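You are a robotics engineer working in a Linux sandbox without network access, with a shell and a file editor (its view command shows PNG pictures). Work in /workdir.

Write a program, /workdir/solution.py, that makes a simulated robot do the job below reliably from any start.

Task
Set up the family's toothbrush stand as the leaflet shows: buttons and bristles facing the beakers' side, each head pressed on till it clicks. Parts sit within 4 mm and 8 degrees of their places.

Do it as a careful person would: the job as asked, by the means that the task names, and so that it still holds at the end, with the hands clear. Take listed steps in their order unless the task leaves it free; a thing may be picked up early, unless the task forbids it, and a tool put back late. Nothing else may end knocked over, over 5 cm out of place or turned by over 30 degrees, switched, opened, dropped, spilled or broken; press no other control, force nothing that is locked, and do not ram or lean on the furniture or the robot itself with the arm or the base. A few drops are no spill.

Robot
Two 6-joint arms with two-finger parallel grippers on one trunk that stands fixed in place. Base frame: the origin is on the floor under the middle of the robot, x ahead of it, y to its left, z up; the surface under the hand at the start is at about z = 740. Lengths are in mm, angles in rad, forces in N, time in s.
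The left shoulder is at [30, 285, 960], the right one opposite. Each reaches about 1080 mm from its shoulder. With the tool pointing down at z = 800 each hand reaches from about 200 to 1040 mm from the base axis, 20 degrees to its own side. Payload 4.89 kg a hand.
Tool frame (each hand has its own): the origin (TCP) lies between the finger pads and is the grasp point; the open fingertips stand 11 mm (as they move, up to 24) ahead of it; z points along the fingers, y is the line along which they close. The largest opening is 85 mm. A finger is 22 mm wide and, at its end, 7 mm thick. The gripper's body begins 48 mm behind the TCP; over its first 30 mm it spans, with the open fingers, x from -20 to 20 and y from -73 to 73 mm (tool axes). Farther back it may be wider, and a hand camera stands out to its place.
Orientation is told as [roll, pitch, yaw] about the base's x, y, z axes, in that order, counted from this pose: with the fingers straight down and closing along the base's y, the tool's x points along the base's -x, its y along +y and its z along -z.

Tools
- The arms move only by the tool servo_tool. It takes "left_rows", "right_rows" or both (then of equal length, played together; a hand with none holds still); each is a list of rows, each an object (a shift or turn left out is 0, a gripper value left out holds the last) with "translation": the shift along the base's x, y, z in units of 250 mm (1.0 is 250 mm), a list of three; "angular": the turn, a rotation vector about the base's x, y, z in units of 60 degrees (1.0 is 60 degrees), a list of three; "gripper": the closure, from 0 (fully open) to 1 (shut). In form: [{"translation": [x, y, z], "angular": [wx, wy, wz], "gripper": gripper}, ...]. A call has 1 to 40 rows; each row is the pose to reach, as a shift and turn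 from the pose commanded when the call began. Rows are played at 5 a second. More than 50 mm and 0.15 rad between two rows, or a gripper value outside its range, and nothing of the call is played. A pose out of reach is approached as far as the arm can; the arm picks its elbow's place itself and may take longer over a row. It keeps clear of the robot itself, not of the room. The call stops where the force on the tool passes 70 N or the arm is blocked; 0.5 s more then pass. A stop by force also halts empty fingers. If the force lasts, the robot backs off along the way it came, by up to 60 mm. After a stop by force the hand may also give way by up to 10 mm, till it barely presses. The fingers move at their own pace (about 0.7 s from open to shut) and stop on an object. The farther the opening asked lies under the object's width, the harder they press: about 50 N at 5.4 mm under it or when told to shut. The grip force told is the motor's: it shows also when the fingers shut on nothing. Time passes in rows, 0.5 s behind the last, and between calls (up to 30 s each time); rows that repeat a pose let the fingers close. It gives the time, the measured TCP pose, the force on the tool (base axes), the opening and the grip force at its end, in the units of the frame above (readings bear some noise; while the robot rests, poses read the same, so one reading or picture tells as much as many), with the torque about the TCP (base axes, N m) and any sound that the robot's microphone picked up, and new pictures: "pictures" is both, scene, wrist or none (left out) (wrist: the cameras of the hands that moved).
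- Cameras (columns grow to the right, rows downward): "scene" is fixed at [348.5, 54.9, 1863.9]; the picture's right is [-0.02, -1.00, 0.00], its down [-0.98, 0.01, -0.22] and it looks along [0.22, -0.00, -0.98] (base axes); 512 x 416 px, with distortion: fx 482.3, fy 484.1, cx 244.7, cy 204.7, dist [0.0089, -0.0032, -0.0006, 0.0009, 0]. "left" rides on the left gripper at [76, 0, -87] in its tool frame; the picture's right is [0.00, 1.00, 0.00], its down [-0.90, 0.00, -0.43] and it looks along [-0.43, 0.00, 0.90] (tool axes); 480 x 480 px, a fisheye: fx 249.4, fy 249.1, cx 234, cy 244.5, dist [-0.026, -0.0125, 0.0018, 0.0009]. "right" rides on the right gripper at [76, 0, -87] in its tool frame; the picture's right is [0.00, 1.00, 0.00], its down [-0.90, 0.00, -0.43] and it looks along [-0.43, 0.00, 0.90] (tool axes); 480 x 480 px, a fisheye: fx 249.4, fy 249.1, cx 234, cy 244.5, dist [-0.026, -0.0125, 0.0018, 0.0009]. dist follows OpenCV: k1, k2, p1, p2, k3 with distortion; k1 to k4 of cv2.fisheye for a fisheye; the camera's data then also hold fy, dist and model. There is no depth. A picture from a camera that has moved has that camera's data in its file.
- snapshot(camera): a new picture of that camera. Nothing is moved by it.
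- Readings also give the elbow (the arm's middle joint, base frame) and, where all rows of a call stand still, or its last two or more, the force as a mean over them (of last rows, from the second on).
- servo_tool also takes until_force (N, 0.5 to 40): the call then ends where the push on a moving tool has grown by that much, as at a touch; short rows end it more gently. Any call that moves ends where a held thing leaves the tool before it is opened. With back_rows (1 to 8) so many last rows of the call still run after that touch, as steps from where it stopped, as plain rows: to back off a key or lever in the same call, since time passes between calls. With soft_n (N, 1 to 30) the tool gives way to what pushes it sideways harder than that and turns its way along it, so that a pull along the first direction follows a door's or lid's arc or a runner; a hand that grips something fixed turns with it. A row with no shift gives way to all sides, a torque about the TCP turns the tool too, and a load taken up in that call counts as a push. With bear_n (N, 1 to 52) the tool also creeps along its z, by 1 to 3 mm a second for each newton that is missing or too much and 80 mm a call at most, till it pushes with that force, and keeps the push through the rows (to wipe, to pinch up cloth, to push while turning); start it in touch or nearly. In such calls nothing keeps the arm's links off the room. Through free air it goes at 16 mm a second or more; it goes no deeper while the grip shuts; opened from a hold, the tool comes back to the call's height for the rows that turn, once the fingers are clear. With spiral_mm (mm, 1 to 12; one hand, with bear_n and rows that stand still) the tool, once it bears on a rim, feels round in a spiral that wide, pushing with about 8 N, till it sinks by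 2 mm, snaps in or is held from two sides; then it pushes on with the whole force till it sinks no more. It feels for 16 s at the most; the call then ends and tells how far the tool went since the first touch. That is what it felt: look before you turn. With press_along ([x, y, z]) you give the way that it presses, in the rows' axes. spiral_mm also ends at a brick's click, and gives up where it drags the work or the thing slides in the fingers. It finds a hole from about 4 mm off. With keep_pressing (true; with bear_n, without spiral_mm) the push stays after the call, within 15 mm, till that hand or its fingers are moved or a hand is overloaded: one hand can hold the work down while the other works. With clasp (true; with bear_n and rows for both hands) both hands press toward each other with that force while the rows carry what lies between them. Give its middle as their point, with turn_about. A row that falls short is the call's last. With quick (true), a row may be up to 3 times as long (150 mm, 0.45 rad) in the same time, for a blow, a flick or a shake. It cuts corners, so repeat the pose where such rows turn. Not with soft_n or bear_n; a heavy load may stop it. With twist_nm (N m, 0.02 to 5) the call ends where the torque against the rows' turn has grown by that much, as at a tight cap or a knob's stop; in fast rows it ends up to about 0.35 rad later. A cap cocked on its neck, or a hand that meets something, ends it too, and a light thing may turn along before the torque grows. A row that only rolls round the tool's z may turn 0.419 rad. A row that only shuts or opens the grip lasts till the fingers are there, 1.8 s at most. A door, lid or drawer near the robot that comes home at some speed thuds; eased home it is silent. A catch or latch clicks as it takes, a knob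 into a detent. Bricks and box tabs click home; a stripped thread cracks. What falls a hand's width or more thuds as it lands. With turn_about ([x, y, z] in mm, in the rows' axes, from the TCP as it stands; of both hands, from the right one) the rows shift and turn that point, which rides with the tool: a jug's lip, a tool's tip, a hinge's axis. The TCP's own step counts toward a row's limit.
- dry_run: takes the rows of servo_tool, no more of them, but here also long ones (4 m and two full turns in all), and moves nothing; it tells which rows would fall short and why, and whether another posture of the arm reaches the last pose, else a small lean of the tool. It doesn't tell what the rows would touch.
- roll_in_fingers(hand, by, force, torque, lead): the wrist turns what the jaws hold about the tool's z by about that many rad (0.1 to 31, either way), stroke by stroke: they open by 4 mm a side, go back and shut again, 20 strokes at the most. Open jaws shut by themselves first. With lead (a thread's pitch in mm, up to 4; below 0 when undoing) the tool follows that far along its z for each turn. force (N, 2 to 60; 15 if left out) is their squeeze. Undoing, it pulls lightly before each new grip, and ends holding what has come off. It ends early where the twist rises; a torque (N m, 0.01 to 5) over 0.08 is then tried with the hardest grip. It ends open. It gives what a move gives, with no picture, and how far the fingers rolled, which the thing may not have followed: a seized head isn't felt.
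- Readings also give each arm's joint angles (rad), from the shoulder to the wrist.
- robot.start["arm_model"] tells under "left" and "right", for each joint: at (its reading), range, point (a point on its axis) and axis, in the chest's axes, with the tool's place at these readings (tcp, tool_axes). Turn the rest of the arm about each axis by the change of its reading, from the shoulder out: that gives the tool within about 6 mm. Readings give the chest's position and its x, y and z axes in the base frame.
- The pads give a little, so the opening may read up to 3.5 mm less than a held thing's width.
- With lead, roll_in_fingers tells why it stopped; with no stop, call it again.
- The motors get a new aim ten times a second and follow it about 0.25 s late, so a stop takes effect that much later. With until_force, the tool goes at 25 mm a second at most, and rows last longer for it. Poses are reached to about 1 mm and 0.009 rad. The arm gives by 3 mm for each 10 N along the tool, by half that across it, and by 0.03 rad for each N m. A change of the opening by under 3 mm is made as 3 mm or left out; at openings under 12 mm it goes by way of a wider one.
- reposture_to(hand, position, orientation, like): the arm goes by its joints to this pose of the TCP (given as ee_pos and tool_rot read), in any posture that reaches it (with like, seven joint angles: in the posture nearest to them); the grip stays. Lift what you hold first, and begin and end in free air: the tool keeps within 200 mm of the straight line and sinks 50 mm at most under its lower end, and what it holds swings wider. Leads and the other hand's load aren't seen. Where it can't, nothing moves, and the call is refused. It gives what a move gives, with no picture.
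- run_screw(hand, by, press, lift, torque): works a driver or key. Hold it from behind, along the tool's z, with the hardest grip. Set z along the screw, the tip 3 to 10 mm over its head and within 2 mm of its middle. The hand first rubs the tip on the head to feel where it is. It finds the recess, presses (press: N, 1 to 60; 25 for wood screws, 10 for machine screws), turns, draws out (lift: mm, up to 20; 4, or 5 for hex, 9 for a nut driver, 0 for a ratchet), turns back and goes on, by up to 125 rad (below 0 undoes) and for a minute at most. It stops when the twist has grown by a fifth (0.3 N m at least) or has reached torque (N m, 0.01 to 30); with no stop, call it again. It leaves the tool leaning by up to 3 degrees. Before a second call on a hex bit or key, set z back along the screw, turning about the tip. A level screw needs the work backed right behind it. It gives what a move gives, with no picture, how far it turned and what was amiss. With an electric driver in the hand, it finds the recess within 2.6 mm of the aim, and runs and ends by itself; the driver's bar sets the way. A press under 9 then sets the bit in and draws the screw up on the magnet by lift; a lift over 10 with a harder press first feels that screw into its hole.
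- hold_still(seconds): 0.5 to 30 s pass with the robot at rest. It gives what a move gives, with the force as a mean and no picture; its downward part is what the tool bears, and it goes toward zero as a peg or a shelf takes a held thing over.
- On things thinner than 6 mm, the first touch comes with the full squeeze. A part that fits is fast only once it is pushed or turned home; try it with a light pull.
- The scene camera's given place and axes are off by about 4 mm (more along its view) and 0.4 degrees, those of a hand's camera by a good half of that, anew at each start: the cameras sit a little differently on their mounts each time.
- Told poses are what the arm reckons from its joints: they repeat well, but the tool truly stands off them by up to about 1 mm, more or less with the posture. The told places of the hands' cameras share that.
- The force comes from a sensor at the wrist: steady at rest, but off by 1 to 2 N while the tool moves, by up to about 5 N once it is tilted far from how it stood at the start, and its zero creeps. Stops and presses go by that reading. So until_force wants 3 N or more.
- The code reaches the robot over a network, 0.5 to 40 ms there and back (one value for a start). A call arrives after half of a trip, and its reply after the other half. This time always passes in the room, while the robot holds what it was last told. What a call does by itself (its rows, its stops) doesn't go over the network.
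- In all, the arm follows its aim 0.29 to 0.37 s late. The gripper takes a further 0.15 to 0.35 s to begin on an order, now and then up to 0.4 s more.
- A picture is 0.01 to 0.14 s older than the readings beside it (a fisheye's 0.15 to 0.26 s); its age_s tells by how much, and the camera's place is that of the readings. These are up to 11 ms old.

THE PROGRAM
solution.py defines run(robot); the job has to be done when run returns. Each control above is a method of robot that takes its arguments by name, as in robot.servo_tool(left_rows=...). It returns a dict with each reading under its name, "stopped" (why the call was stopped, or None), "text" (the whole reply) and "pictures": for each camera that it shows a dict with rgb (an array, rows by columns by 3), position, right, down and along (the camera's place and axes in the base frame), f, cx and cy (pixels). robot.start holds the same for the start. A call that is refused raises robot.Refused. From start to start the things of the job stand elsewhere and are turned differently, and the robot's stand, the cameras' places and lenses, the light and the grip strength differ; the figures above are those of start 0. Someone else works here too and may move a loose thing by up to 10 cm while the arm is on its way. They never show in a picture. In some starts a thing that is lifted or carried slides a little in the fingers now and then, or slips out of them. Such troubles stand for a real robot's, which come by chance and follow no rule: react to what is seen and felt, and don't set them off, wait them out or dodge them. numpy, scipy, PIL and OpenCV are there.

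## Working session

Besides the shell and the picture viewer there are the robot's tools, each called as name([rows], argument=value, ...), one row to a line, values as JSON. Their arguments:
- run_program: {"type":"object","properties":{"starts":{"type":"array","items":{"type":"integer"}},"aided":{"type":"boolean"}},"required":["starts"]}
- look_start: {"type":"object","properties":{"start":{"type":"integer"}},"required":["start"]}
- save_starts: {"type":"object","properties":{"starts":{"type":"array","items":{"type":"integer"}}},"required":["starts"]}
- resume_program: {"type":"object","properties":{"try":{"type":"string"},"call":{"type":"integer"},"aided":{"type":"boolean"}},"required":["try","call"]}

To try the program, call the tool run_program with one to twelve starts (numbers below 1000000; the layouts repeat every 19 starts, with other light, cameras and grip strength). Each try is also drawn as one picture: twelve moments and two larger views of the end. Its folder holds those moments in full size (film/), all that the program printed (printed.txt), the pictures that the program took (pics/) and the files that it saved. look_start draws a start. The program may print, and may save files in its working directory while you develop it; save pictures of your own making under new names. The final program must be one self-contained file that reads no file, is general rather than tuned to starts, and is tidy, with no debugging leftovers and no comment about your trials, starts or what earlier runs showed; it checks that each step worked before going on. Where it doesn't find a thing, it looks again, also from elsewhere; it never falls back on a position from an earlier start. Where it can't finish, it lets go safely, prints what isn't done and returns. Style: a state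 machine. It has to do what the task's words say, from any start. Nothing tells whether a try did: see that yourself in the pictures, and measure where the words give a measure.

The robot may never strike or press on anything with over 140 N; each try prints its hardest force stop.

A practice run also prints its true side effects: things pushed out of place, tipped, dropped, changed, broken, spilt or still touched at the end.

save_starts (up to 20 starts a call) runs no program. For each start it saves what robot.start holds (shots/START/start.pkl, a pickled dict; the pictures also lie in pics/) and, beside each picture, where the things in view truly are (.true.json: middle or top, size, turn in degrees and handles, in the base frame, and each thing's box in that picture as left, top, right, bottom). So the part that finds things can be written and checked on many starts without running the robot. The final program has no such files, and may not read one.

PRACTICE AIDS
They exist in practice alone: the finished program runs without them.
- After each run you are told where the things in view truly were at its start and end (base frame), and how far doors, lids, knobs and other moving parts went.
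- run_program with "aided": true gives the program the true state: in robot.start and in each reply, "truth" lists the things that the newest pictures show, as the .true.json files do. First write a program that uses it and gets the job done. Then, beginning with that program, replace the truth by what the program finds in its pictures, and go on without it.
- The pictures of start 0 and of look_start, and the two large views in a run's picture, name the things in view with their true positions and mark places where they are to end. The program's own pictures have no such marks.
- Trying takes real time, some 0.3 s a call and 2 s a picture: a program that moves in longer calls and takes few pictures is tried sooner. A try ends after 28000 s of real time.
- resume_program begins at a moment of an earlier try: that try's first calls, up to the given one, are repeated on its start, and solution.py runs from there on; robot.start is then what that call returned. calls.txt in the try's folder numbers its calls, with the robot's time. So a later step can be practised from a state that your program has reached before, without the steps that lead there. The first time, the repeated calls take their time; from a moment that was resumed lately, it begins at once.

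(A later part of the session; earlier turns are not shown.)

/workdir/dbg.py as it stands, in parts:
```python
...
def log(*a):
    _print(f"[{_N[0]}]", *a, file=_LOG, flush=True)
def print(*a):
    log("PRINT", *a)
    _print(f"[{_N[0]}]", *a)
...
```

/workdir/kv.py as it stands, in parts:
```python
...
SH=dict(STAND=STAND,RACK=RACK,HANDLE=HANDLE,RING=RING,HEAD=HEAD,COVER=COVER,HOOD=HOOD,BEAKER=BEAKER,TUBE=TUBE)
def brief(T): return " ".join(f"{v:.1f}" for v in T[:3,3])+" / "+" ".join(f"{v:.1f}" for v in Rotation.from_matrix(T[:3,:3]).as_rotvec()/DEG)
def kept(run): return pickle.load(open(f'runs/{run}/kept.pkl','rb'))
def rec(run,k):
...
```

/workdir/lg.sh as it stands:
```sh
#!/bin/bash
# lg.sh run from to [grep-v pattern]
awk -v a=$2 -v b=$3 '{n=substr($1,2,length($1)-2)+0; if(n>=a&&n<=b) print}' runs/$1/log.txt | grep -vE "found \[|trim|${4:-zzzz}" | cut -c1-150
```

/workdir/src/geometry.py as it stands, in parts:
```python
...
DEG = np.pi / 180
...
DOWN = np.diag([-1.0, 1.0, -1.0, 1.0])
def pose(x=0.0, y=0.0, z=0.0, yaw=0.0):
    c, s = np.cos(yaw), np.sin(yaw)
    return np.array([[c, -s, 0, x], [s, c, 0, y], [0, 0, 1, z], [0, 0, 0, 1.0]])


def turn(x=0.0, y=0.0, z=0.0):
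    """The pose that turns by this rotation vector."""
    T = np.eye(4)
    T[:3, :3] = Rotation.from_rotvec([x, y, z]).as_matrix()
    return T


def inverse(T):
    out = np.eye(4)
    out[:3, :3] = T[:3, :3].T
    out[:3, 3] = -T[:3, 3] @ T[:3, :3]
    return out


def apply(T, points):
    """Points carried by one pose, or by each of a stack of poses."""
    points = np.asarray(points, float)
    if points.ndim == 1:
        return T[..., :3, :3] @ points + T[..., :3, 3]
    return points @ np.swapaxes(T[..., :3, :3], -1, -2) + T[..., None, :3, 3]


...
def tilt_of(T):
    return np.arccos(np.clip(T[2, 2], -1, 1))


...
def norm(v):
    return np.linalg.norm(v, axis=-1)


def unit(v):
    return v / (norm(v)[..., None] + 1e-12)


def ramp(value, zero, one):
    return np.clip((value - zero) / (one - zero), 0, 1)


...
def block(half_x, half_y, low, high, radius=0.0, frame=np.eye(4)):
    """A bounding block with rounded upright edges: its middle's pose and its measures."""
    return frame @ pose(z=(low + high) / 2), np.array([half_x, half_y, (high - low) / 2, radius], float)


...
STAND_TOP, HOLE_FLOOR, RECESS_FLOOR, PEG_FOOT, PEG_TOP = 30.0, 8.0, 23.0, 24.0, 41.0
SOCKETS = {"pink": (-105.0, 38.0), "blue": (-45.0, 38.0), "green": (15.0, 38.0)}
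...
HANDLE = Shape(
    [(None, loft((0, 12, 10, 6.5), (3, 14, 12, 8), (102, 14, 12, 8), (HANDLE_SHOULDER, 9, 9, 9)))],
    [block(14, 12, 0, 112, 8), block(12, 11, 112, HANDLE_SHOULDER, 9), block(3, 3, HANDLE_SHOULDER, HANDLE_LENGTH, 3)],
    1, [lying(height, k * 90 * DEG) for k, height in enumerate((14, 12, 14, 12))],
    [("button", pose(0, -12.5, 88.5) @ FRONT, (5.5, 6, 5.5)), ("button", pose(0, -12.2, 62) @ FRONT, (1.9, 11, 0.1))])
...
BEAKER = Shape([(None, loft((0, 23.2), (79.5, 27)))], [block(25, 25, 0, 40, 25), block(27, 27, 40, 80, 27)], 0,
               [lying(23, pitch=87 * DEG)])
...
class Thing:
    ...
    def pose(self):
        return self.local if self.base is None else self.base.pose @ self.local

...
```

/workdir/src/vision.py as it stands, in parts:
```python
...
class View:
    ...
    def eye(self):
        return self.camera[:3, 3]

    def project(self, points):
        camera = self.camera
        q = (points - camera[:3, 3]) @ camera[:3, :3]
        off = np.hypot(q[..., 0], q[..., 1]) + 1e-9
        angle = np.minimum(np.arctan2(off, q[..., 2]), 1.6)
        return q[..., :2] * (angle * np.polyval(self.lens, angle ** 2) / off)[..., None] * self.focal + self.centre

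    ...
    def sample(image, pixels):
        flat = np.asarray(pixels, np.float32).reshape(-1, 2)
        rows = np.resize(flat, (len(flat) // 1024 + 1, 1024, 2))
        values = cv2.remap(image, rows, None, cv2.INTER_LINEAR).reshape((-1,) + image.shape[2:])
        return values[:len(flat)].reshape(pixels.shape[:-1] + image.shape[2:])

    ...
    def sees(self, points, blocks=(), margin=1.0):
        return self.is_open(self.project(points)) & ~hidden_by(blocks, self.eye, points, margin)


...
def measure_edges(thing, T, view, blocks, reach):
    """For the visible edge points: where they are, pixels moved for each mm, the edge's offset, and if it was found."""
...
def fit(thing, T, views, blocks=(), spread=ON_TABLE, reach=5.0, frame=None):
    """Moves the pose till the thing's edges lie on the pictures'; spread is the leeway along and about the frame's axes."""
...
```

```bash
cd /workdir && ./lg.sh 014_start7 105 312 "refit (stand|rack)|insert \[[^0]|insert \[0\.|push" | cut -c1-130 | head -120
```

```text
[105]   insert [0 0] 17.0 of 22.0 [0.3 0.4 0.8]
[108]   refit blue handle 1.6 -0.0 2.3 / -0.1 -0.0 0.0 0.58 0.69 0.91 203
[108]   settle 17.0 [0.  0.1 0. ]
[108] PRINT Settle: the blue handle doesn't go into its place
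[120]   refit blue handle 1.7 -0.0 1.0 / 0.1 -0.3 -0.0 0.49 0.64 0.89 224
[120]   miss 0.8 -4.9 59.6 / -2.7 -0.2 -0.1
[122]   refit blue handle 2.4 -0.1 11.9 / -0.0 1.7 -0.1 0.63 0.60 0.81 177
[122]   miss 0.2 -0.1 32.9 / -0.0 0.1 -0.1
[124]   insert [0 0] 8.2 of 22.0 [ 0.8 -0.2  0.9]
[127]   refit blue handle 2.2 -0.0 11.7 / -0.1 -2.3 0.2 0.62 0.54 0.87 155
[127]   settle 8.2 [0.  0.1 0. ]
[128]   refit blue handle 2.1 -0.1 12.0 / 0.1 -1.2 0.1 0.51 0.64 0.80 172
[128]   miss -0.5 4.2 60.3 / 1.2 0.2 -0.1
[130]   refit blue handle 0.9 -0.5 55.5 / 0.0 -0.1 0.1 0.59 0.46 0.56 62
[130]   miss 1.1 -1.2 46.7 / 0.1 -0.2 0.1
[132]   refit blue handle 1.3 -0.4 56.6 / -0.1 0.7 0.0 0.59 0.42 0.54 59
[132]   miss -1.3 -2.1 47.4 / -0.3 0.3 0.1
[134]   refit blue handle 0.4 -0.5 55.8 / 0.0 -0.3 0.0 0.59 0.47 0.55 61
[134]   miss 1.1 -1.3 46.5 / 0.1 -0.2 0.1
[138]   insert [0 0] -2.6 of 22.0 [ 0.3  0.1 -0.6]
[139]   refit blue handle 2.2 -0.4 56.3 / -0.1 1.4 0.1 0.59 0.41 0.57 54
[139]   settle -2.6 [ 0.1 -0.1  0. ]
[141]   refit blue handle -1.0 0.9 4.1 / -1.0 -2.6 -1.5 0.26 0.42 0.52 90
[141]   verify -0.0 0.0 -0.0 / 0.0 0.0 -0.0 (array([0.7]), array([0.8])) 
[141] == green handle left 90 3.3 20
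[144]   refit green handle 0.2 -0.2 -0.0 / -0.0 0.0 -3.8 0.74 0.78 0.99 234
[147] grip 27.3 23.0 [ 0.  -2.2  3.8]
[147]   refit green handle 0.5 1.3 -0.0 / -0.8 -0.1 -0.8 0.37 0.63 0.87 241
[149]   refit green handle 1.8 -0.0 -1.3 / -0.1 -5.7 0.1 0.38 0.58 0.79 212
[149]   miss 0.6 11.6 63.5 / 5.8 -0.2 0.6
[151]   refit green handle 2.2 -0.0 -3.4 / -0.0 5.3 0.0 0.47 0.57 0.74 201
[151]   miss 0.1 -6.7 23.8 / -5.1 -0.1 -0.4
[153]   refit green handle 1.3 -0.0 -0.6 / 0.0 1.7 -0.0 0.50 0.50 0.72 193
[153]   miss 0.1 -0.4 27.4 / -0.1 -0.0 0.2
[155]   insert [0 0] 17.1 of 22.0 [0.7 0.1 0.4]
[159]   refit green handle 1.0 -0.1 -0.2 / 0.0 -1.2 -0.1 0.52 0.56 0.75 180
[159]   settle 17.1 [ 0.  -0.1  0. ]
[160]   refit green handle 0.7 -0.1 0.2 / 0.0 -5.0 -0.0 0.44 0.63 0.80 213
[160]   miss -0.3 9.1 63.8 / 5.0 0.1 0.2
[162]   refit green handle -0.8 0.1 2.7 / -0.0 4.1 0.0 0.47 0.61 0.79 208
[162]   miss 0.8 -8.6 28.4 / -4.2 -0.0 -0.2
[164]   refit green handle 0.1 -0.0 4.5 / -0.1 0.4 -0.0 0.53 0.60 0.81 200
[164]   miss -0.4 -0.2 29.2 / -0.0 0.1 -0.2
[166]   insert [0 0] 14.2 of 22.0 [ 0.4 -0.2  1.1]
[169]   refit green handle 0.3 -0.0 4.3 / -0.0 -0.2 0.0 0.57 0.63 0.78 171
[169]   settle 14.7 [-0.   0.2  0. ]
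[170]   refit green handle 1.4 0.0 3.7 / -0.1 -6.4 0.0 0.46 0.66 0.86 195
[170]   miss -0.7 14.3 58.5 / 6.4 0.0 0.3
[172]   refit green handle 2.2 -0.2 24.3 / -0.1 3.7 0.1 0.52 0.40 0.66 101
[172]   miss 0.2 -1.4 39.1 / -0.2 0.0 -0.1
[174]   refit green handle 2.5 -0.2 25.5 / -0.1 4.0 0.1 0.52 0.41 0.67 104
[174]   miss 0.2 -1.5 40.0 / -0.2 0.0 -0.1
[176]   refit green handle 5.4 -0.2 29.9 / -0.0 5.5 0.1 0.52 0.45 0.65 108
[176]   miss 0.2 -0.6 39.1 / 0.3 -0.0 -0.1
[178]   insert [0 0] -2.9 of 22.0 [ 0.4 -0.7 -0.9]
[179]   refit green handle 6.9 -0.2 29.3 / -0.0 8.7 0.1 0.51 0.47 0.66 90
[179]   settle -2.8 [-0.1 -0.   0. ]
[181]   refit green handle 1.4 1.1 -0.4 / -2.2 -1.3 -19.4 0.26 0.33 0.49 86
[181]   verify 0.0 -0.0 0.0 / -0.0 -0.0 0.0 (array([0.7]), array([0.8])) 
[181] == pink ring left 0 0.0 0
[184]   refit pink ring 0.9 -0.2 0.0 / 0.0 -0.0 -2.0 0.41 0.92 1.00 52
[186] PRINT Grasp: the fingers meet something on their way down to the pink ring
[196] gone blue handle
[196] gone green handle
[196] sought blue handle [[-0.02, -0.0, -1.0, 621.78], [-1.0, 0.0, 0.02, -71.38], [0.0, 1.0, -0.0, 752.0]]
[196] sought green handle [[0.21, 0.0, -0.98, 612.04], [-0.98, 0.0, -0.21, 10.89], [-0.0, 1.0, 0.0, 752.0]]
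[205] == setting the blue handle down left 270 5.9 90
[208]   weak green handle 0.25 0.73 0.39 45
[208]   refit blue handle -0.8 1.9 0.0 / -0.0 0.0 3.3 0.18 0.46 0.57 97
[211] grip 27.6 23.3 [ 0.2 -1.3 -0.5]
[211]   refit blue handle 0.1 2.7 0.0 / 0.1 0.0 -0.4 0.10 0.48 0.61 89
[213] TEXT stopped in row 40 (left hand): the held thing left the tool; the commanded pose is now the measured one
[213] PRINT Carry: the left arm stopped in row 40 (left hand): the held thing left the tool; the commanded pose is now the measure
[223] sought blue handle [[-1.0, -0.0, -0.05, 804.05], [-0.05, -0.0, 1.0, 114.12], [-0.0, 1.0, 0.0, 752.0]]
[223] == blue handle left 270 8.1 50
[227]   refit blue handle -1.1 -0.5 0.0 / -0.0 -0.0 0.1 0.25 0.76 1.00 208
[230] grip 27.3 23.0 [ 3.6 -2.1  7.1]
[230]   refit blue handle -0.2 1.5 0.0 / -0.5 0.1 0.4 0.34 0.78 0.97 205
[232]   refit blue handle 1.5 0.2 0.2 / -0.1 0.9 -0.0 0.62 0.75 0.98 206
[232]   miss 0.1 1.4 63.9 / 1.2 0.1 0.1
[234]   refit blue handle 0.3 0.0 0.1 / -0.1 0.6 0.0 0.63 0.66 0.91 191
[234]   miss 0.1 -0.3 26.8 / 0.1 -0.3 -0.4
[236]   insert [0 0] 0.8 of 22.0 [-0.9 -4.1  0.3]
[237]   refit blue handle 0.8 0.0 0.2 / -0.1 0.5 0.0 0.71 0.76 0.97 146
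[237]   settle 0.8 [-0.4 -0.3  0. ]
[239]   refit blue handle 0.1 -1.1 -0.1 / 1.5 0.1 3.4 0.59 0.76 0.95 147
[239]   verify -0.0 0.0 0.0 / 0.0 0.0 0.0 (array([0.7]), array([0.8])) 
[239] == green handle left 270 8.3 50
[241]   weak green handle 0.19 0.85 0.41 29
[242]   weak green handle 0.23 0.85 0.24 38
[242]   refit green handle -1.0 -0.8 -0.0 / -0.0 -0.0 2.4 0.16 0.18 0.26 41
[242] PRINT Approach: the green handle can't be made out
[252] == green handle left 90 8.4 50
[256]   weak stand 0.03 0.45 0.65 60
[256]   refit green handle -0.5 0.8 -0.0 / -0.0 -0.0 0.7 0.26 0.44 0.56 95
[259] grip 28.1 26.0 [-1.7 -3.1  2. ]
[259]   refit green handle 2.7 -0.5 0.0 / -0.1 -0.1 -0.0 0.22 0.27 0.34 41
[262]   refit green handle -0.7 0.3 -7.8 / 0.2 -0.4 -0.0 0.14 0.35 0.45 72
[262]   miss 1.8 0.4 64.3 / -0.0 -0.0 -0.4
[264]   refit green handle 2.1 -0.1 -10.0 / -0.3 -8.5 -0.3 0.16 0.39 0.45 71
[264]   miss 0.8 -0.3 26.7 / 0.0 -0.1 0.1
[266]   insert [0 0] 20.5 of 22.0 [-0.3 -4.2 -0.6]
[268]   refit green handle 0.4 0.4 -0.2 / 0.9 -14.8 1.3 0.17 0.43 0.59 87
[268]   miss -2.9 25.7 67.0 / 14.9 0.9 1.5
[270]   refit green handle 1.6 -0.0 -3.7 / 0.1 4.0 -0.0 0.47 0.68 0.84 115
[270]   miss -0.1 -5.5 23.4 / -3.8 0.5 -0.4
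[272]   refit green handle 0.8 0.1 -3.2 / -0.1 0.8 0.1 0.60 0.61 0.79 111
[272]   miss 1.0 0.9 27.1 / 0.2 -0.2 0.1
[274]   refit green handle 0.7 0.1 -3.3 / -0.1 0.8 0.0 0.62 0.61 0.77 110
[274]   miss 0.1 0.8 27.5 / 0.2 -0.2 0.1
[276]   insert [0 0] 17.5 of 22.0 [-0.5 -4.1 -0.6]
[279]   refit green handle 0.5 -0.0 -0.2 / -0.1 -1.1 -0.0 0.61 0.63 0.80 92
[279]   settle 17.9 [-0.3  0.3  0. ]
[280]   refit green handle -0.5 0.0 0.9 / 0.1 -3.6 0.1 0.60 0.64 0.76 105
[280]   miss -1.5 -0.8 64.5 / -0.3 0.3 -0.4
[282]   refit green handle 0.4 -0.0 0.9 / -0.1 -0.2 -0.0 0.64 0.64 0.80 111
[282]   miss 0.5 -0.2 27.8 / -0.3 -0.2 0.1
[284]   insert [0 0] 17.7 of 22.0 [-0.3 -4.  -0.5]
[287]   refit green handle 0.3 -0.0 0.2 / -0.1 -1.8 -0.0 0.47 0.61 0.77 89
[287]   settle 17.7 [ 0.1 -0.1  0. ]
```

```bash
cd /workdir && ./lg.sh 014_start4 755 822 "refit (stand|rack)|insert \[[^0]|insert \[0\.|push|sought (blue|head)" | cut -c1-130 | head -60; ./lg.sh 014_start2 530 552 "refit (stand|rack)" | cut -c1-120
```

```text
[755]   refit teal beaker 0.5 -0.9 0.0 / -0.0 0.0 0.4 0.62 0.86 1.00 201
[758] grip 52.4 17.3 [-1.3  1.6  0.6]
[758]   refit teal beaker -0.3 0.7 0.0 / -0.0 -0.1 -0.1 0.48 0.73 0.96 177
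[760]   refit teal beaker 0.0 0.1 1.1 / -0.1 0.1 -0.1 0.59 0.66 0.85 156
[760]   miss -0.2 1.4 63.9 / -0.0 0.1 0.4
[762]   refit teal beaker -0.3 -0.1 1.8 / -0.1 -0.3 -0.0 0.66 0.76 0.95 173
[762]   miss 0.7 -0.8 32.5 / -0.7 0.0 -0.0
[764]   refit teal beaker -0.2 0.0 0.4 / -0.0 -0.3 -0.0 0.74 0.80 0.93 169
[764]   miss 2.2 0.2 31.4 / -0.2 -0.3 0.0
[766]   refit teal beaker -0.2 0.0 0.3 / -0.0 -0.3 -0.0 0.74 0.79 0.92 168
[766]   miss 2.4 -0.5 31.1 / -0.0 -0.6 0.0
[770]   insert [0 0] 18.2 of 22.0 [-0.2  3.1  2.3]
[776]   refit teal beaker -0.7 0.3 1.3 / 0.3 -0.3 -0.1 0.34 0.68 0.91 105
[776]   settle 3.5 [ 0.1 -0.   0. ]
[778]   refit teal beaker -0.4 -0.0 -0.2 / -2.0 -1.1 1.7 0.38 0.62 0.87 125
[778]   verify 0.0 -0.0 -0.0 / -0.0 -0.0 0.0 (array([0.5]), array([0.7])) 
[778] == tube left 0 0.1 0
[781]   refit tube -0.1 -1.9 0.0 / -0.0 0.0 -0.0 0.42 0.59 0.83 176
[784] grip 19.6 11.2 [-1.4  1.6  1.3]
[784]   refit tube -0.2 0.5 0.0 / 0.3 -0.0 -1.5 0.33 0.64 0.84 168
[786] TEXT heard: thud
[786] TEXT stopped in row 5 (left hand): the held thing left the tool; the commanded pose is now the measured one
[786] PRINT Carry: the left arm stopped in row 5 (left hand): the held thing left the tool; the commanded pose is now the measured
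[796] sought tube [[0.57, -0.82, 0.0, 463.26], [0.82, 0.57, 0.0, -222.04], [-0.0, 0.0, 1.0, 740.0]]
[796] == tube right 0 0.1 0
[798]   weak tube 0.17 1.0 0.93 99
[799]   refit tube -0.0 -1.0 0.0 / -0.0 0.0 -1.1 0.47 0.59 0.82 173
[802] grip 19.6 12.3 [-0.3  0.2 -0.2]
[802]   refit tube -0.4 0.0 0.0 / -0.3 -0.0 0.5 0.49 0.60 0.80 145
[804]   refit tube 0.7 0.1 -1.7 / -0.2 0.5 0.3 0.39 0.49 0.63 115
[804]   miss 1.2 0.2 61.3 / 0.6 -0.8 0.1
[806]   refit tube 0.6 0.1 -1.0 / -0.1 -0.0 0.2 0.45 0.48 0.66 120
[806]   miss 0.3 -0.4 26.8 / -0.2 0.1 0.1
[808]   insert [0 0] -2.3 of 22.0 [ 0.2 -0.6  2.2]
[809]   refit tube 0.9 0.2 -0.3 / -0.0 3.2 0.0 0.39 0.56 0.71 97
[809]   settle -2.5 [ 0.7 -3.  -0. ]
[811]   refit tube 1.0 0.3 -0.4 / 0.3 0.3 -0.3 0.26 0.30 0.44 75
[811]   verify -0.0 0.0 -0.0 / 0.0 0.0 0.0 (array([0.1]), array([0.9])) 
[820] PRINT Not done: blue handle, blue ring, head on the blue handle, cover on the blue handle
[821] t 1673.2 cpu 97
[530]   insert [0 0] -1.8 of 22.0 [-0.8  1.1  2.8]
[531]   refit purple beaker 1.6 0.2 1.9 / 0.1 4.1 -0.1 0.48 0.56 0.69 72
[531]   settle -1.8 [0.1 0.1 0. ]
[533]   refit purple beaker 1.0 1.4 0.3 / 1.7 -1.2 0.3 0.51 0.62 0.83 119
[533]   verify -0.0 0.0 -0.0 / 0.0 0.0 -0.0 (array([0.5]), array([0.7])) 
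[533] == teal beaker left 0 1.0 10
[536]   refit teal beaker 0.0 0.4 -0.0 / -0.0 0.0 -4.4 0.58 0.70 0.82 164
[539] grip 52.4 19.8 [ 0.3 -0.2 -0.4]
[539]   refit teal beaker 0.8 0.2 0.0 / 0.0 0.0 -0.2 0.58 0.66 0.84 148
[541]   refit teal beaker 0.4 0.1 0.9 / 0.1 0.1 0.0 0.37 0.60 0.73 126
[541]   miss 0.2 -0.9 65.1 / 0.0 -0.3 0.2
[543]   refit teal beaker 1.0 -0.1 0.7 / 0.0 1.4 -0.0 0.53 0.62 0.75 129
[543]   miss 0.9 0.3 27.8 / 1.0 -1.3 0.2
[545]   insert [0 0] -0.7 of 22.0 [ 0.3 -0.3  0.2]
[546]   refit teal beaker -0.4 -0.0 -1.2 / 0.0 -4.5 0.0 0.48 0.72 0.86 78
[546]   settle -2.5 [ 3.7  3.1 -0. ]
[547]   refit teal beaker -0.0 0.1 0.2 / 0.1 2.8 -0.0 0.40 0.57 0.80 135
[547]   miss -2.4 -2.6 64.3 / -1.3 1.5 0.1
[549]   refit teal beaker -0.7 0.1 -1.3 / 0.1 -7.7 0.1 0.57 0.72 0.86 115
[549]   miss -7.4 -7.2 23.4 / -5.4 5.7 0.1
[551]   refit teal beaker 0.1 -0.1 2.8 / -0.1 -1.1 -0.0 0.57 0.68 0.83 79
[551]   miss -0.8 -1.4 15.1 / -1.0 0.6 0.1
```

```bash
cd /workdir && ./lg.sh 014_start4 752 778 "refit" | cut -c1-130; grep -E "^\[76[0-9]\].*trim" runs/014_start4/log.txt; sed -n '758,772p' runs/014_start4/calls.txt | cut -c1-200; SZ=230 S=2 C=2 python kv.py 014_start4 760:teal 764:teal
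```

```text
[752]   verify -0.0 -0.0 -0.0 / -0.0 0.0 0.0 (array([0.4]), array([0.7])) 
[752] == teal beaker left 0 0.0 0
[758] grip 52.4 17.3 [-1.3  1.6  0.6]
[760]   miss -0.2 1.4 63.9 / -0.0 0.1 0.4
[762]   miss 0.7 -0.8 32.5 / -0.7 0.0 -0.0
[764]   miss 2.2 0.2 31.4 / -0.2 -0.3 0.0
[766]   miss 2.4 -0.5 31.1 / -0.0 -0.6 0.0
[770]   insert [0 0] 18.2 of 22.0 [-0.2  3.1  2.3]
[771]   push [663.   59.6 840.6] [-1.   0.9  1.2] 
[772]   push [662.9  59.6 837.7] [-1.1  1.3  0.3] 
[773]   push [663.2  59.3 833.5] [-1.5  1.6  0.8] 
[774]   push [663.3  60.  830.9] [ 0.1 -0.5  1.9] 
[775]   push [663.1  59.9 827.4] [0.1 1.4 1.1] 
[776]   settle 3.5 [ 0.1 -0.   0. ]
[778]   verify 0.0 -0.0 -0.0 / -0.0 -0.0 0.0 (array([0.5]), array([0.7])) 
[778] == tube left 0 0.1 0
[760]   trim 0.1 0.2 -0.0 / 0.1 0.1 -0.3
[762]   trim -0.2 0.7 -3.7 / -0.0 -0.4 0.0
[764]   trim 0.4 1.7 -4.4 / -0.3 -0.2 -0.0
[766]   trim -0.7 1.9 -4.2 / -0.6 -0.0 -0.0
758 1527.8 s servo_tool
759 1529.9 s servo_tool
760 1534.9 s servo_tool
761 1536.4 s servo_tool
762 1538.3 s servo_tool
763 1539.6 s servo_tool
764 1540.8 s servo_tool
765 1542.1 s servo_tool
766 1543.3 s servo_tool
767 1544.5 s servo_tool
768 1545.8 s servo_tool
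769 1546.9 s servo_tool
770 1548.2 s servo_tool
771 1549.4 s servo_tool
772 1550.7 s servo_tool
```

View /workdir/v/a.png

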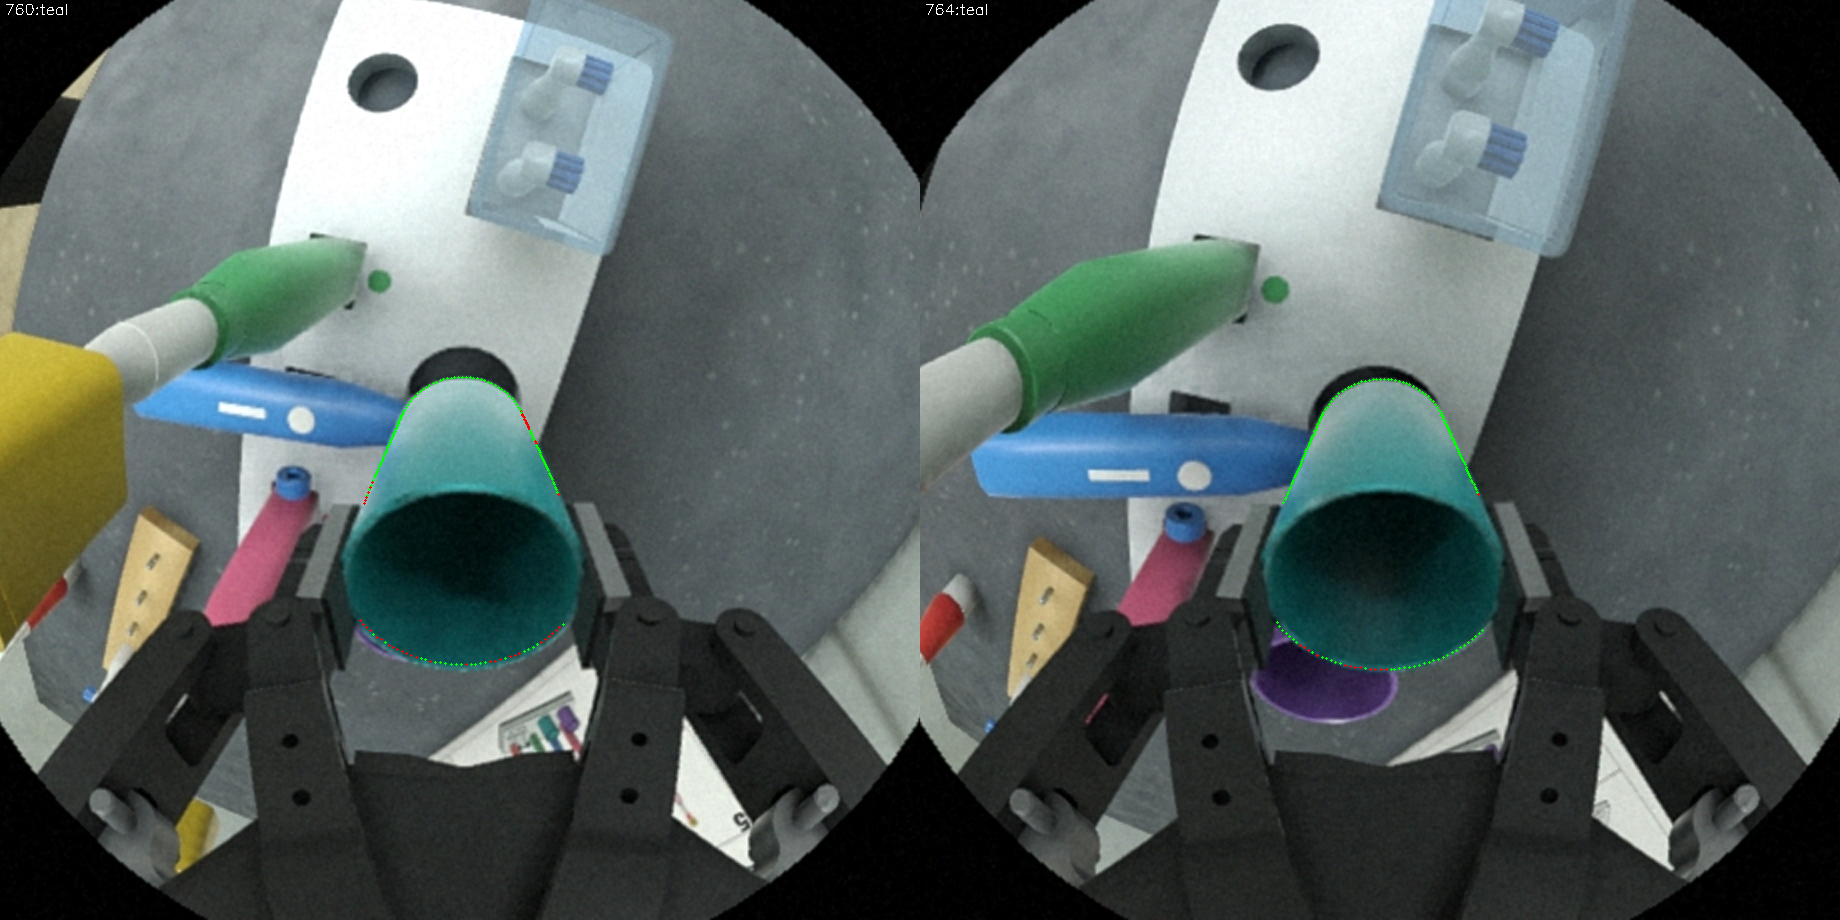

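```bash
cd /workdir && cat > a3.py <<'E'
from kv import *
import sys
BEAKER.marks=[("button",pose(z=79.7),(27,27,27))] if len(sys.argv)>1 else []
def sens_close(t,T,v,b,axis):
    P,S,off,ok=measure_edges(t,T,v,b,1.5)
    w=np.clip(np.abs(S@axis)-0.15,0,1.0)
    return (w*ok/(1+(off/.6)**2)).sum()/(w.sum()+3)
rows=[]
for s in range(2,10):
    run=f'014_start{s}';K=kept(run)
    L=open(f'runs/{run}/log.txt').read().splitlines()
    grips={int(l.split(']')[0][1:]) for l in L if '] grip ' in l}
    own=[k for k in K if k['own']]
    for a,k in zip(own,own[1:]):
        if a['call'] not in grips or k['call']-a['call']>3: continue
        va,t,b=rec(run,a);ref=sens_close(t,a['after'],va,b,a['after'][:3,2])
        v,t,b=rec(run,k);T=k['before']
        zs=np.arange(-16,4.1,.5);c=np.array([sens_close(t,T@pose(z=z),v,b,T[:3,2]) for z in zs])
        near=c[np.abs(zs)<=1].max();far=np.where(np.abs(zs)>=2,c,0)
        rows.append((k['shape'],s,k['call'],round(tilt_of(v.tool@DOWN)/DEG),ref,near,far.max(),zs[far.argmax()]))
for sh in SH:
    r=[x for x in rows if x[0]==sh]
    if not r: continue
    d=np.array([x[6]-x[5] for x in r])
    print(sh,len(r),'ref',np.percentile([x[4] for x in r],[0,50,100]),'near',np.percentile([x[5] for x in r],[0,10,50,100]),'gain',np.percentile(d,[0,50,90,100]))
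    for x in r:
        if x[6]-x[5]>0.0: print('    ',x[1:4],np.round(x[4:],2))
E
python a3.py 1
```

```text
HANDLE 31 ref [0.27 0.61 0.77] near [0.12 0.24 0.57 0.7 ] gain [-0.48 -0.29 -0.02  0.2 ]
     (4, 24, 0) [ 0.5   0.43  0.53 -2.  ]
     (4, 296, 50) [  0.27   0.12   0.33 -11.5 ]
     (7, 262, 50) [ 0.32  0.16  0.33 -6.  ]
RING 24 ref [0.   0.68 0.84] near [0.55 0.6  0.76 0.84] gain [-0.58 -0.38 -0.19 -0.13]
HEAD 37 ref [0.4  0.51 0.63] near [0.29 0.42 0.5  0.65] gain [-0.33 -0.17 -0.05  0.25]
     (2, 144, 0) [  0.53   0.29   0.54 -10.  ]
     (7, 428, 1) [ 0.52  0.41  0.53 -2.5 ]
COVER 20 ref [0.51 0.82 0.88] near [0.11 0.6  0.74 0.84] gain [-0.69 -0.48 -0.31  0.63]
     (2, 249, 0) [ 0.8   0.11  0.74 -3.5 ]
HOOD 8 ref [0.36 0.66 0.69] near [0.19 0.39 0.55 0.63] gain [-0.17  0.04  0.23  0.42]
     (2, 436, 0) [ 0.69  0.19  0.61 -3.  ]
     (4, 730, 0) [ 0.62  0.51  0.55 -3.  ]
     (6, 578, 0) [ 0.65  0.58  0.62 -3.  ]
     (6, 666, 0) [ 0.67  0.47  0.53 -2.5 ]
     (7, 563, 0) [ 0.36  0.5   0.65 -2.  ]
     (9, 322, 0) [ 0.69  0.61  0.63 -2.  ]
BEAKER 15 ref [0.14 0.33 0.5 ] near [0.06 0.25 0.32 0.43] gain [-0.3  -0.16 -0.06  0.1 ]
     (7, 602, 10) [0.14 0.06 0.16 4.  ]
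TUBE 7 ref [0.26 0.35 0.51] near [0.3  0.38 0.46 0.54] gain [-0.11 -0.03  0.06  0.14]
     (9, 374, 0) [0.26 0.3  0.44 3.  ]
```

```bash
cd /workdir && cat > a4.py <<'E'
from kv import *
import sys
BEAKER.marks=[("button",pose(z=79.7),(27,27,27))]
H={'HANDLE':100,'RING':5.5,'HEAD':62,'COVER':18,'HOOD':64,'BEAKER':76,'TUBE':92}
rows=[]
for s in range(2,10):
    run=f'014_start{s}';K=kept(run)
    L=open(f'runs/{run}/log.txt').read().splitlines()
    grips={int(l.split(']')[0][1:]) for l in L if '] grip ' in l}
    for a in K:
        if not a['own'] or a['call'] not in grips or tilt_of(a['after'])>.1: continue
        v,t,b=rec(run,a);T=a['after'];held=inverse(v.tool)@T
        across=held[1,:3];frame=T@pose(z=H[a['shape']],yaw=np.arctan2(-across[0],across[1]))
        k=fit(t,T,[v],b,np.full(6,1e-6),1.5)
        r=fit(t,T,[v],b,(0.3,0.1,3,0.001,0.03,0.003),3,frame)
        d=inverse(frame)@r.pose@inverse(T)@frame
        foot=((r.pose-T)[:3,3])@frame[:3,:3]
        rows.append((a['shape'],s,a['call'],round(tilt_of(v.tool@DOWN)/DEG),foot[0],foot[2],Rotation.from_matrix(d[:3,:3]).as_rotvec()[1]/DEG,k.closeness,r.closeness-k.closeness))
for sh in SH:
    r=np.array([x[1:] for x in rows if x[0]==sh],float)
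    if not len(r): continue
    print(sh,len(r),'foot x, z, pivot, close, gain: mean',r[:,3:].mean(0),'sd',r[:,3:].std(0),'max',np.abs(r[:,3:]).max(0))
    for x in r:
        if abs(x[3])>1.2: print('    ',x)
E
python a4.py
```

```text
HANDLE 26 foot x, z, pivot, close, gain: mean [-0.11  0.02  0.09  0.74  0.02] sd [0.49 0.25 0.29 0.05 0.02] max [1.73 0.8  1.11 0.82 0.07]
     [  5.   101.    20.    -1.73   0.8    1.11   0.7    0.07]
RING 24 foot x, z, pivot, close, gain: mean [-0.03  0.05 -0.02  0.77  0.  ] sd [0.03 0.06 0.17 0.24 0.01] max [0.08 0.15 0.4  0.92 0.03]
HEAD 37 foot x, z, pivot, close, gain: mean [ 0.37 -0.29 -0.32  0.63  0.02] sd [0.57 0.3  0.52 0.06 0.03] max [1.64 1.11 1.42 0.73 0.08]
     [  4.   670.     0.     1.64  -0.17  -1.42   0.6    0.02]
     [  5.   291.     0.     1.22  -0.24  -1.12   0.62   0.04]
     [  9.   263.     0.     1.27  -0.4   -1.12   0.62   0.07]
COVER 20 foot x, z, pivot, close, gain: mean [ 0.22 -0.14 -0.57  0.92  0.01] sd [0.19 0.13 0.52 0.03 0.03] max [0.71 0.38 1.96 0.96 0.08]
HOOD 8 foot x, z, pivot, close, gain: mean [ 1.   -0.88 -0.58  0.55  0.02] sd [0.47 0.96 0.43 0.07 0.05] max [1.53 2.82 1.1  0.69 0.09]
     [  2.   434.     0.     1.53  -1.27  -0.74   0.54   0.04]
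     [  6.   576.     0.     1.28  -0.91  -1.07   0.58  -0.09]
     [  7.   561.     0.     1.53  -1.51  -1.1    0.45   0.04]
     [  9.   320.     0.     1.35  -0.74  -0.74   0.51   0.09]
BEAKER 15 foot x, z, pivot, close, gain: mean [-0.02  0.08  0.1   0.47  0.03] sd [0.72 0.39 0.52 0.08 0.02] max [2.32 1.3  1.61 0.64 0.07]
     [  7.   600.    10.    -2.32   1.3    1.61   0.25   0.02]
TUBE 8 foot x, z, pivot, close, gain: mean [ 0.46 -0.86 -0.2   0.63  0.01] sd [0.29 0.45 0.18 0.04 0.01] max [0.98 1.73 0.55 0.69 0.02]
```

```bash
cd /workdir && for s in 2 3 4 5 6 7 8 9; do grep -B1 "verify" runs/014_start$s/log.txt | grep refit | awk -v s=$s '{n=NF; name=$3; if($4 !~ /^-?[0-9]/) name=$4; printf "%s s%s%s:%s/%s/%s\n", name, s, $1, $(n-3), $(n-2), $(n-1)}'; done | sort -s -k1,1 | awk '{a[$1]=a[$1]" "$2} END{for(k in a) print k":"a[k]"\n"}'
```

```text
ring: s2[77]:0.41/0.53/0.75 s2[93]:0.71/0.75/0.92 s2[108]:0.69/0.65/0.88 s3[76]:0.54/0.53/0.72 s3[92]:0.28/0.68/0.84 s3[108]:0.51/0.73/0.85 s4[355]:0.53/0.60/0.82 s4[370]:0.10/0.09/0.11 s4[432]:0.38/0.67/0.89 s5[127]:0.41/0.60/0.79 s5[142]:0.25/0.40/0.48 s5[179]:0.34/0.83/0.88 s6[323]:0.29/0.68/0.94 s6[339]:0.39/0.57/0.74 s6[354]:0.56/0.64/0.84 s7[333]:0.54/0.64/0.89 s7[349]:0.32/0.49/0.67 s7[364]:0.44/0.52/0.62 s8[731]:0.29/0.72/0.88 s8[746]:0.35/0.90/1.00 s8[763]:0.46/0.77/0.92 s9[77]:0.52/0.54/0.69 s9[92]:0.46/0.75/0.90 s9[107]:0.32/0.61/0.77

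beaker: s2[533]:0.51/0.62/0.83 s2[558]:0.24/0.47/0.58 s3[547]:0.47/0.58/0.72 s3[562]:0.58/0.62/0.79 s4[752]:0.49/0.61/0.78 s4[778]:0.38/0.62/0.87 s5[470]:0.38/0.62/0.77 s5[503]:0.29/0.39/0.47 s6[696]:0.43/0.59/0.81 s6[711]:0.50/0.70/0.88 s7[630]:0.50/0.67/0.88 s7[645]:0.62/0.70/0.86 s9[350]:0.39/0.72/0.86 s9[365]:0.52/0.63/0.91

tube: s2[573]:0.37/0.42/0.66 s3[578]:0.32/0.58/0.68 s4[811]:0.26/0.30/0.44 s5[518]:0.26/0.37/0.49 s6[727]:0.41/0.54/0.73 s7[661]:0.27/0.38/0.54 s9[381]:0.37/0.49/0.72

hood: s2[517]:0.36/0.76/0.96 s3[531]:0.39/0.77/0.94 s4[737]:0.45/0.62/0.81 s5[454]:0.65/0.66/0.86 s6[657]:0.37/0.74/0.90 s6[681]:0.46/0.77/0.95 s7[570]:0.68/0.78/0.94 s9[335]:0.47/0.61/0.80

head: s2[136]:0.53/0.73/0.92 s2[165]:0.46/0.80/0.96 s2[193]:0.29/0.75/0.95 s2[428]:0.32/0.59/0.74 s3[136]:0.49/0.72/0.95 s3[163]:0.38/0.74/0.96 s3[199]:0.46/0.73/0.96 s3[377]:0.47/0.52/0.70 s3[404]:0.43/0.63/0.80 s4[549]:0.25/0.70/0.91 s4[622]:0.30/0.64/0.86 s4[694]:0.31/0.55/0.84 s4[722]:0.36/0.64/0.75 s5[209]:0.40/0.64/0.89 s5[382]:0.52/0.61/0.85 s5[408]:0.56/0.60/0.84 s6[384]:0.44/0.70/0.93 s6[420]:0.40/0.73/0.91 s6[449]:0.32/0.76/0.96 s6[542]:0.46/0.54/0.78 s6[570]:0.46/0.63/0.82 s7[391]:0.38/0.65/0.87 s7[420]:0.47/0.68/0.91 s7[448]:0.43/0.70/0.86 s7[527]:0.31/0.62/0.89 s7[554]:0.43/0.61/0.86 s8[794]:0.28/0.67/0.93 s8[824]:0.48/0.68/0.91 s8[853]:0.61/0.66/0.85 s9[137]:0.36/0.70/0.94 s9[166]:0.40/0.73/1.00 s9[192]:0.40/0.67/0.95 s9[285]:0.19/0.48/0.59 s9[313]:0.33/0.57/0.70

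handle: s2[31]:0.63/0.71/0.98 s2[46]:0.58/0.64/0.96 s2[61]:0.33/0.61/0.93 s3[31]:0.63/0.62/0.97 s3[46]:0.59/0.60/0.95 s3[61]:0.55/0.60/0.97 s4[86]:0.61/0.71/0.92 s4[194]:0.27/0.35/0.48 s4[273]:0.27/0.29/0.41 s4[309]:0.28/0.62/0.75 s4[340]:0.55/0.73/0.95 s5[35]:0.57/0.61/0.92 s5[94]:0.25/0.30/0.44 s5[112]:0.67/0.82/0.92 s6[32]:0.54/0.64/0.96 s6[47]:0.57/0.59/0.89 s6[307]:0.43/0.59/0.85 s7[47]:0.59/0.70/0.87 s7[141]:0.26/0.42/0.52 s7[181]:0.26/0.33/0.49 s7[239]:0.59/0.76/0.95 s7[304]:0.56/0.83/0.93 s8[139]:0.63/0.63/0.96 s8[457]:0.52/0.77/0.96 s8[715]:0.67/0.79/0.92 s9[31]:0.57/0.62/0.91 s9[46]:0.56/0.65/0.89 s9[61]:0.59/0.62/0.94

cover: s2[208]:0.57/0.89/1.00 s2[241]:0.60/0.93/1.00 s2[256]:0.46/0.93/1.00 s3[215]:0.43/0.91/1.00 s3[230]:0.78/0.89/1.00 s3[245]:0.61/0.84/1.00 s4[637]:0.77/0.85/0.97 s4[664]:0.56/0.89/0.99 s5[354]:0.68/0.87/0.99 s6[479]:0.73/0.86/1.00 s6[496]:0.45/0.89/1.00 s6[513]:0.62/0.88/1.00 s7[464]:0.73/0.89/1.00 s7[479]:0.66/0.94/1.00 s7[496]:0.56/0.94/1.00 s8[884]:0.74/0.93/1.00 s9[207]:0.74/0.89/1.00 s9[224]:0.60/0.83/1.00 s9[256]:0.33/0.84/1.00
```

```bash
cd /workdir && cat > a5.py <<'E'
from kv import *
marks=HANDLE.marks
rows=[]
for s in (2,3,6,9):
    run=f'014_start{s}';K=kept(run)
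    for k in K:
        if k['own'] or not k['load'] or k['shape']!='HANDLE': continue
        v,t,b=rec(run,k)
        st=[x for x in K if x['call']==k['call'] and x['shape']=='STAND'][0]['after']
        x,y=SOCKETS[k['colour']]
        N=st@pose(x,y,HOLE_FLOOR)
        b=[bb for bb in b if norm((bb[0]-N)[:2,3])>15]+([block(8.3,8.3,130,139,8,N)] if k['load'][0]!='RING' else [])+([block(7,7,139,200,7,N)] if k['load'][0]=='COVER' else [])
        out=[]
        for m in (marks,[]):
            HANDLE.marks=m
            r=fit(t,N,[v],b,(.5,.5,1e-3,1e-5,1e-5,.01),3,N);out+=[*(inverse(N)@r.pose)[:2,3],r.closeness]
        e=(v.eye-N[:3,3])@N[:3,:3]
        rows.append((k['load'][0],s,k['call'],*e,*out))
for L in ('RING','HEAD','COVER'):
    r=np.array([x[1:] for x in rows if x[0]==L]);f=(r[:,3]<-40)
    for name,sel in (('front',f),('other',~f)):
        if sel.any(): print(L,name,sel.sum(),'mean',r[sel,5:].mean(0),'sd',r[sel,5:].std(0))
r=np.array([x[1:] for x in rows if x[0]=='RING']);print(r[:24])
E
python a5.py
```

```text
RING front 10 mean [-0.23  0.31  0.67 -0.24  0.32  0.67] sd [0.32 0.13 0.04 0.32 0.15 0.04]
RING other 14 mean [0.33 0.1  0.76 0.33 0.1  0.76] sd [0.69 0.28 0.08 0.69 0.28 0.08]
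HEAD front 28 mean [0.03 0.96 0.77 0.03 1.06 0.8 ] sd [0.29 0.45 0.06 0.29 0.34 0.05]
COVER front 31 mean [0.05 0.98 0.73 0.06 1.16 0.77] sd [0.32 0.48 0.08 0.31 0.31 0.05]
COVER other 5 mean [-0.11 -0.2   0.83 -0.11 -0.2   0.83] sd [0.22 0.26 0.03 0.22 0.26 0.03]
[[   2.     70.     69.49   69.83  285.03   -0.47   -0.12    0.73   -0.47   -0.12    0.73]
 [   2.     72.     68.38   70.28  248.43   -0.7    -0.19    0.71   -0.7    -0.19    0.71]
 [   2.     86.     76.83   18.3   315.06   -0.58   -0.37    0.71   -0.58   -0.37    0.71]
 [   2.     88.     74.89   17.42  279.09   -0.55   -0.43    0.78   -0.55   -0.43    0.78]
 [   2.    101.     66.83  -40.04  315.48   -0.08    0.25    0.72   -0.08    0.25    0.72]
 [   2.    103.     66.03  -41.07  276.95   -0.34    0.33    0.67   -0.34    0.33    0.67]
 [   3.     69.    -76.81    0.22  315.95    0.48    0.15    0.87    0.48    0.15    0.87]
 [   3.     71.    -73.4     0.44  280.1     0.55    0.17    0.88    0.55    0.17    0.88]
 [   3.     85.    -73.07  -19.79  315.26    1.25    0.11    0.72    1.25    0.11    0.72]
 [   3.     87.    -68.72  -21.72  278.26    1.37    0.4     0.63    1.37    0.4     0.63]
 [   3.    101.   -102.49   -1.79  285.64    0.82    0.1     0.84    0.82    0.1     0.84]
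 [   3.    103.    -99.53    0.41  249.58    0.65    0.04    0.9     0.65    0.04    0.9 ]
 [   6.    316.    -65.75  -34.47  316.37    1.07    0.55    0.71    1.07    0.55    0.71]
 [   6.    318.    -63.05  -35.28  280.11    0.75    0.42    0.74    0.75    0.42    0.74]
 [   6.    332.    -55.65  -52.47  312.44    0.21    0.48    0.62    0.21    0.48    0.62]
 [   6.    334.    -53.    -50.64  276.01    0.34    0.52    0.67    0.34    0.52    0.67]
 [   6.    347.    -65.5   -36.05  312.75   -0.01    0.3     0.74   -0.01    0.3     0.74]
 [   6.    349.    -65.4   -35.22  276.     -0.06    0.26    0.68   -0.06    0.26    0.68]
 [   9.     70.     54.51  -54.4   314.6    -0.51    0.22    0.73   -0.51    0.22    0.73]
 [   9.     72.     53.04  -53.77  276.7    -0.27    0.08    0.73   -0.27    0.08    0.73]
 [   9.     85.     40.63  -66.81  313.76   -0.18    0.41    0.65   -0.18    0.41    0.65]
 [   9.     87.     39.78  -65.03  277.82   -0.12    0.39    0.64   -0.21    0.54    0.65]
 [   9.    100.     53.72  -53.8   314.38   -0.68    0.24    0.61   -0.68    0.24    0.61]
 [   9.    102.     53.52  -51.37  277.5    -0.66    0.17    0.65   -0.66    0.17    0.65]]
```

```bash
cd /workdir && cat > a6.py <<'E'
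from kv import *
def votes_for(thing,poses,views,blocks):
    spots=[apply(frame,[0,y*size[1],0]) for _,frame,size in HANDLE.marks for y in (-0.6,0,0.6)]
    points=apply(poses,spots);votes=np.zeros(len(poses))
    for view in views:
        facing=-np.sum(unit(view.eye-points[:,0])*poses[:,:3,1],1)
        weights=view.sees(points,blocks)*(200/norm(view.eye-points))**2
        rgb=view.sample(view.rgb,view.project(points))/view.grey
        whiteness=ramp(rgb.min(-1),1.1,1.6)*ramp(rgb.min(-1)/(rgb.max(-1)+1e-3),0.55,0.75)
        votes+=(weights*(whiteness-0.04)).mean(1)*ramp(facing,0.15,0.5)
    return votes
for s in range(2,10):
    run=f'014_start{s}';K=kept(run)
    L=open(f'runs/{run}/log.txt').read().splitlines()
    ver={int(l.split(']')[0][1:]) for l in L if '  verify' in l}
    for k in K:
        if k['call'] not in ver or k['own']: continue
        if k['shape']=='HANDLE':
            v,t,b=rec(run,k);T=k['before']
            print(s,k['call'],k['name'],np.round((v.eye-T[:3,3])@T[:3,:3]),votes_for(t,np.array([T,T@pose(yaw=np.pi)]),[v],b))
        if k['shape']=='HOOD':
            v,t,b=rec(run,k);T=k['before'];out=[]
            hyp=[np.eye(4)]+[pose(x=-sg*1.0,z=3.5)@turn(y=sg*.095) for sg in (1,-1)]+[pose(y=sg*1.0,z=3.5)@turn(x=sg*.175) for sg in (1,-1)]+[pose(z=7)]
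            for H in hyp:
                r=fit(t,T@H,[v],b,(1,1,.3,.004,.004,.01),3,T@H);out.append(r.closeness)
            r=fit(t,T,[v],b,(1,1,1,.03,.03,.02),4,T@pose(z=39))
            print(s,k['call'],'hood',np.round(out,2),brief(inverse(T)@r.pose),round(r.closeness,2))
E
python a6.py
```

```text
2 31 pink handle [ -0. -95. 267.] [0.66 0.  ]
2 46 blue handle [  -1. -109.  252.] [0.96 0.  ]
2 61 green handle [   1. -109.  250.] [0.97 0.  ]
2 517 hood [0.73 0.6  0.53 0.21 0.21 0.63] 1.7 -1.0 -1.8 / -0.3 -0.2 0.2 0.75
3 31 pink handle [  1. -77. 281.] [0.36 0.  ]
3 46 blue handle [  -0. -107.  252.] [0.94 0.  ]
3 61 green handle [   3. -108.  252.] [0.94 0.  ]
3 531 hood [0.74 0.55 0.56 0.25 0.23 0.66] -1.2 0.3 -1.5 / -0.3 0.5 0.1 0.76
4 86 pink handle [  1. -65. 282.] [0.25 0.  ]
4 194 blue handle [   2. -103.  305.] [-0.02  0.  ]
4 273 green handle [   1. -106.  309.] [0.01 0.  ]
4 309 blue handle [ -1.  20. 297.] [0. 0.]
4 340 green handle [  6. 114. 150.] [0.   1.33]
4 737 hood [0.45 0.4  0.61 0.27 0.2  0.52] 0.1 -1.4 0.5 / -1.2 -3.5 0.6 0.62
5 35 pink handle [  1. -76. 279.] [0.39 0.  ]
5 94 blue handle [   1. -104.  282.] [-0.02  0.  ]
5 112 green handle [  0. 108. 249.] [ 0.   -0.04]
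5 454 hood [0.66 0.52 0.56 0.27 0.24 0.37] 2.1 -0.0 -1.2 / -0.0 -1.5 -0.1 0.67
6 32 pink handle [ -1. -75. 283.] [0.36 0.  ]
6 47 blue handle [   0. -107.  252.] [0.94 0.  ]
6 307 green handle [   0. -105.  250.] [0.96 0.  ]
6 657 hood [0.58 0.75 0.36 0.19 0.19 0.51] 0.6 -0.7 1.4 / -0.2 4.5 -0.5 0.74
6 681 hood [0.74 0.54 0.56 0.27 0.19 0.54] 1.2 0.9 -1.1 / 0.3 -0.7 0.1 0.77
7 47 pink handle [  2. -70. 283.] [0.19 0.  ]
7 141 blue handle [  -1. -108.  299.] [-0.01  0.  ]
7 181 green handle [   0. -101.  290.] [0.07 0.  ]
7 239 blue handle [  2. 131. 189.] [0.   0.49]
7 304 green handle [ -4.  63. 298.] [0.   0.17]
7 570 hood [0.75 0.58 0.51 0.22 0.2  0.67] 1.5 -0.9 -0.9 / -0.6 -0.9 -0.1 0.78
8 139 pink handle [  2. -69. 284.] [0.22 0.  ]
8 457 blue handle [  1. 123. 164.] [0.   0.59]
8 715 green handle [ -2. 112. 249.] [ 0.   -0.04]
9 31 pink handle [ -3. -73. 279.] [0.36 0.  ]
9 46 blue handle [  -2. -105.  250.] [0.97 0.  ]
9 61 green handle [  -3. -105.  250.] [0.96 0.  ]
9 335 hood [0.55 0.53 0.41 0.23 0.25 0.53] -0.6 -0.3 -0.8 / -0.3 3.1 0.1 0.62
```

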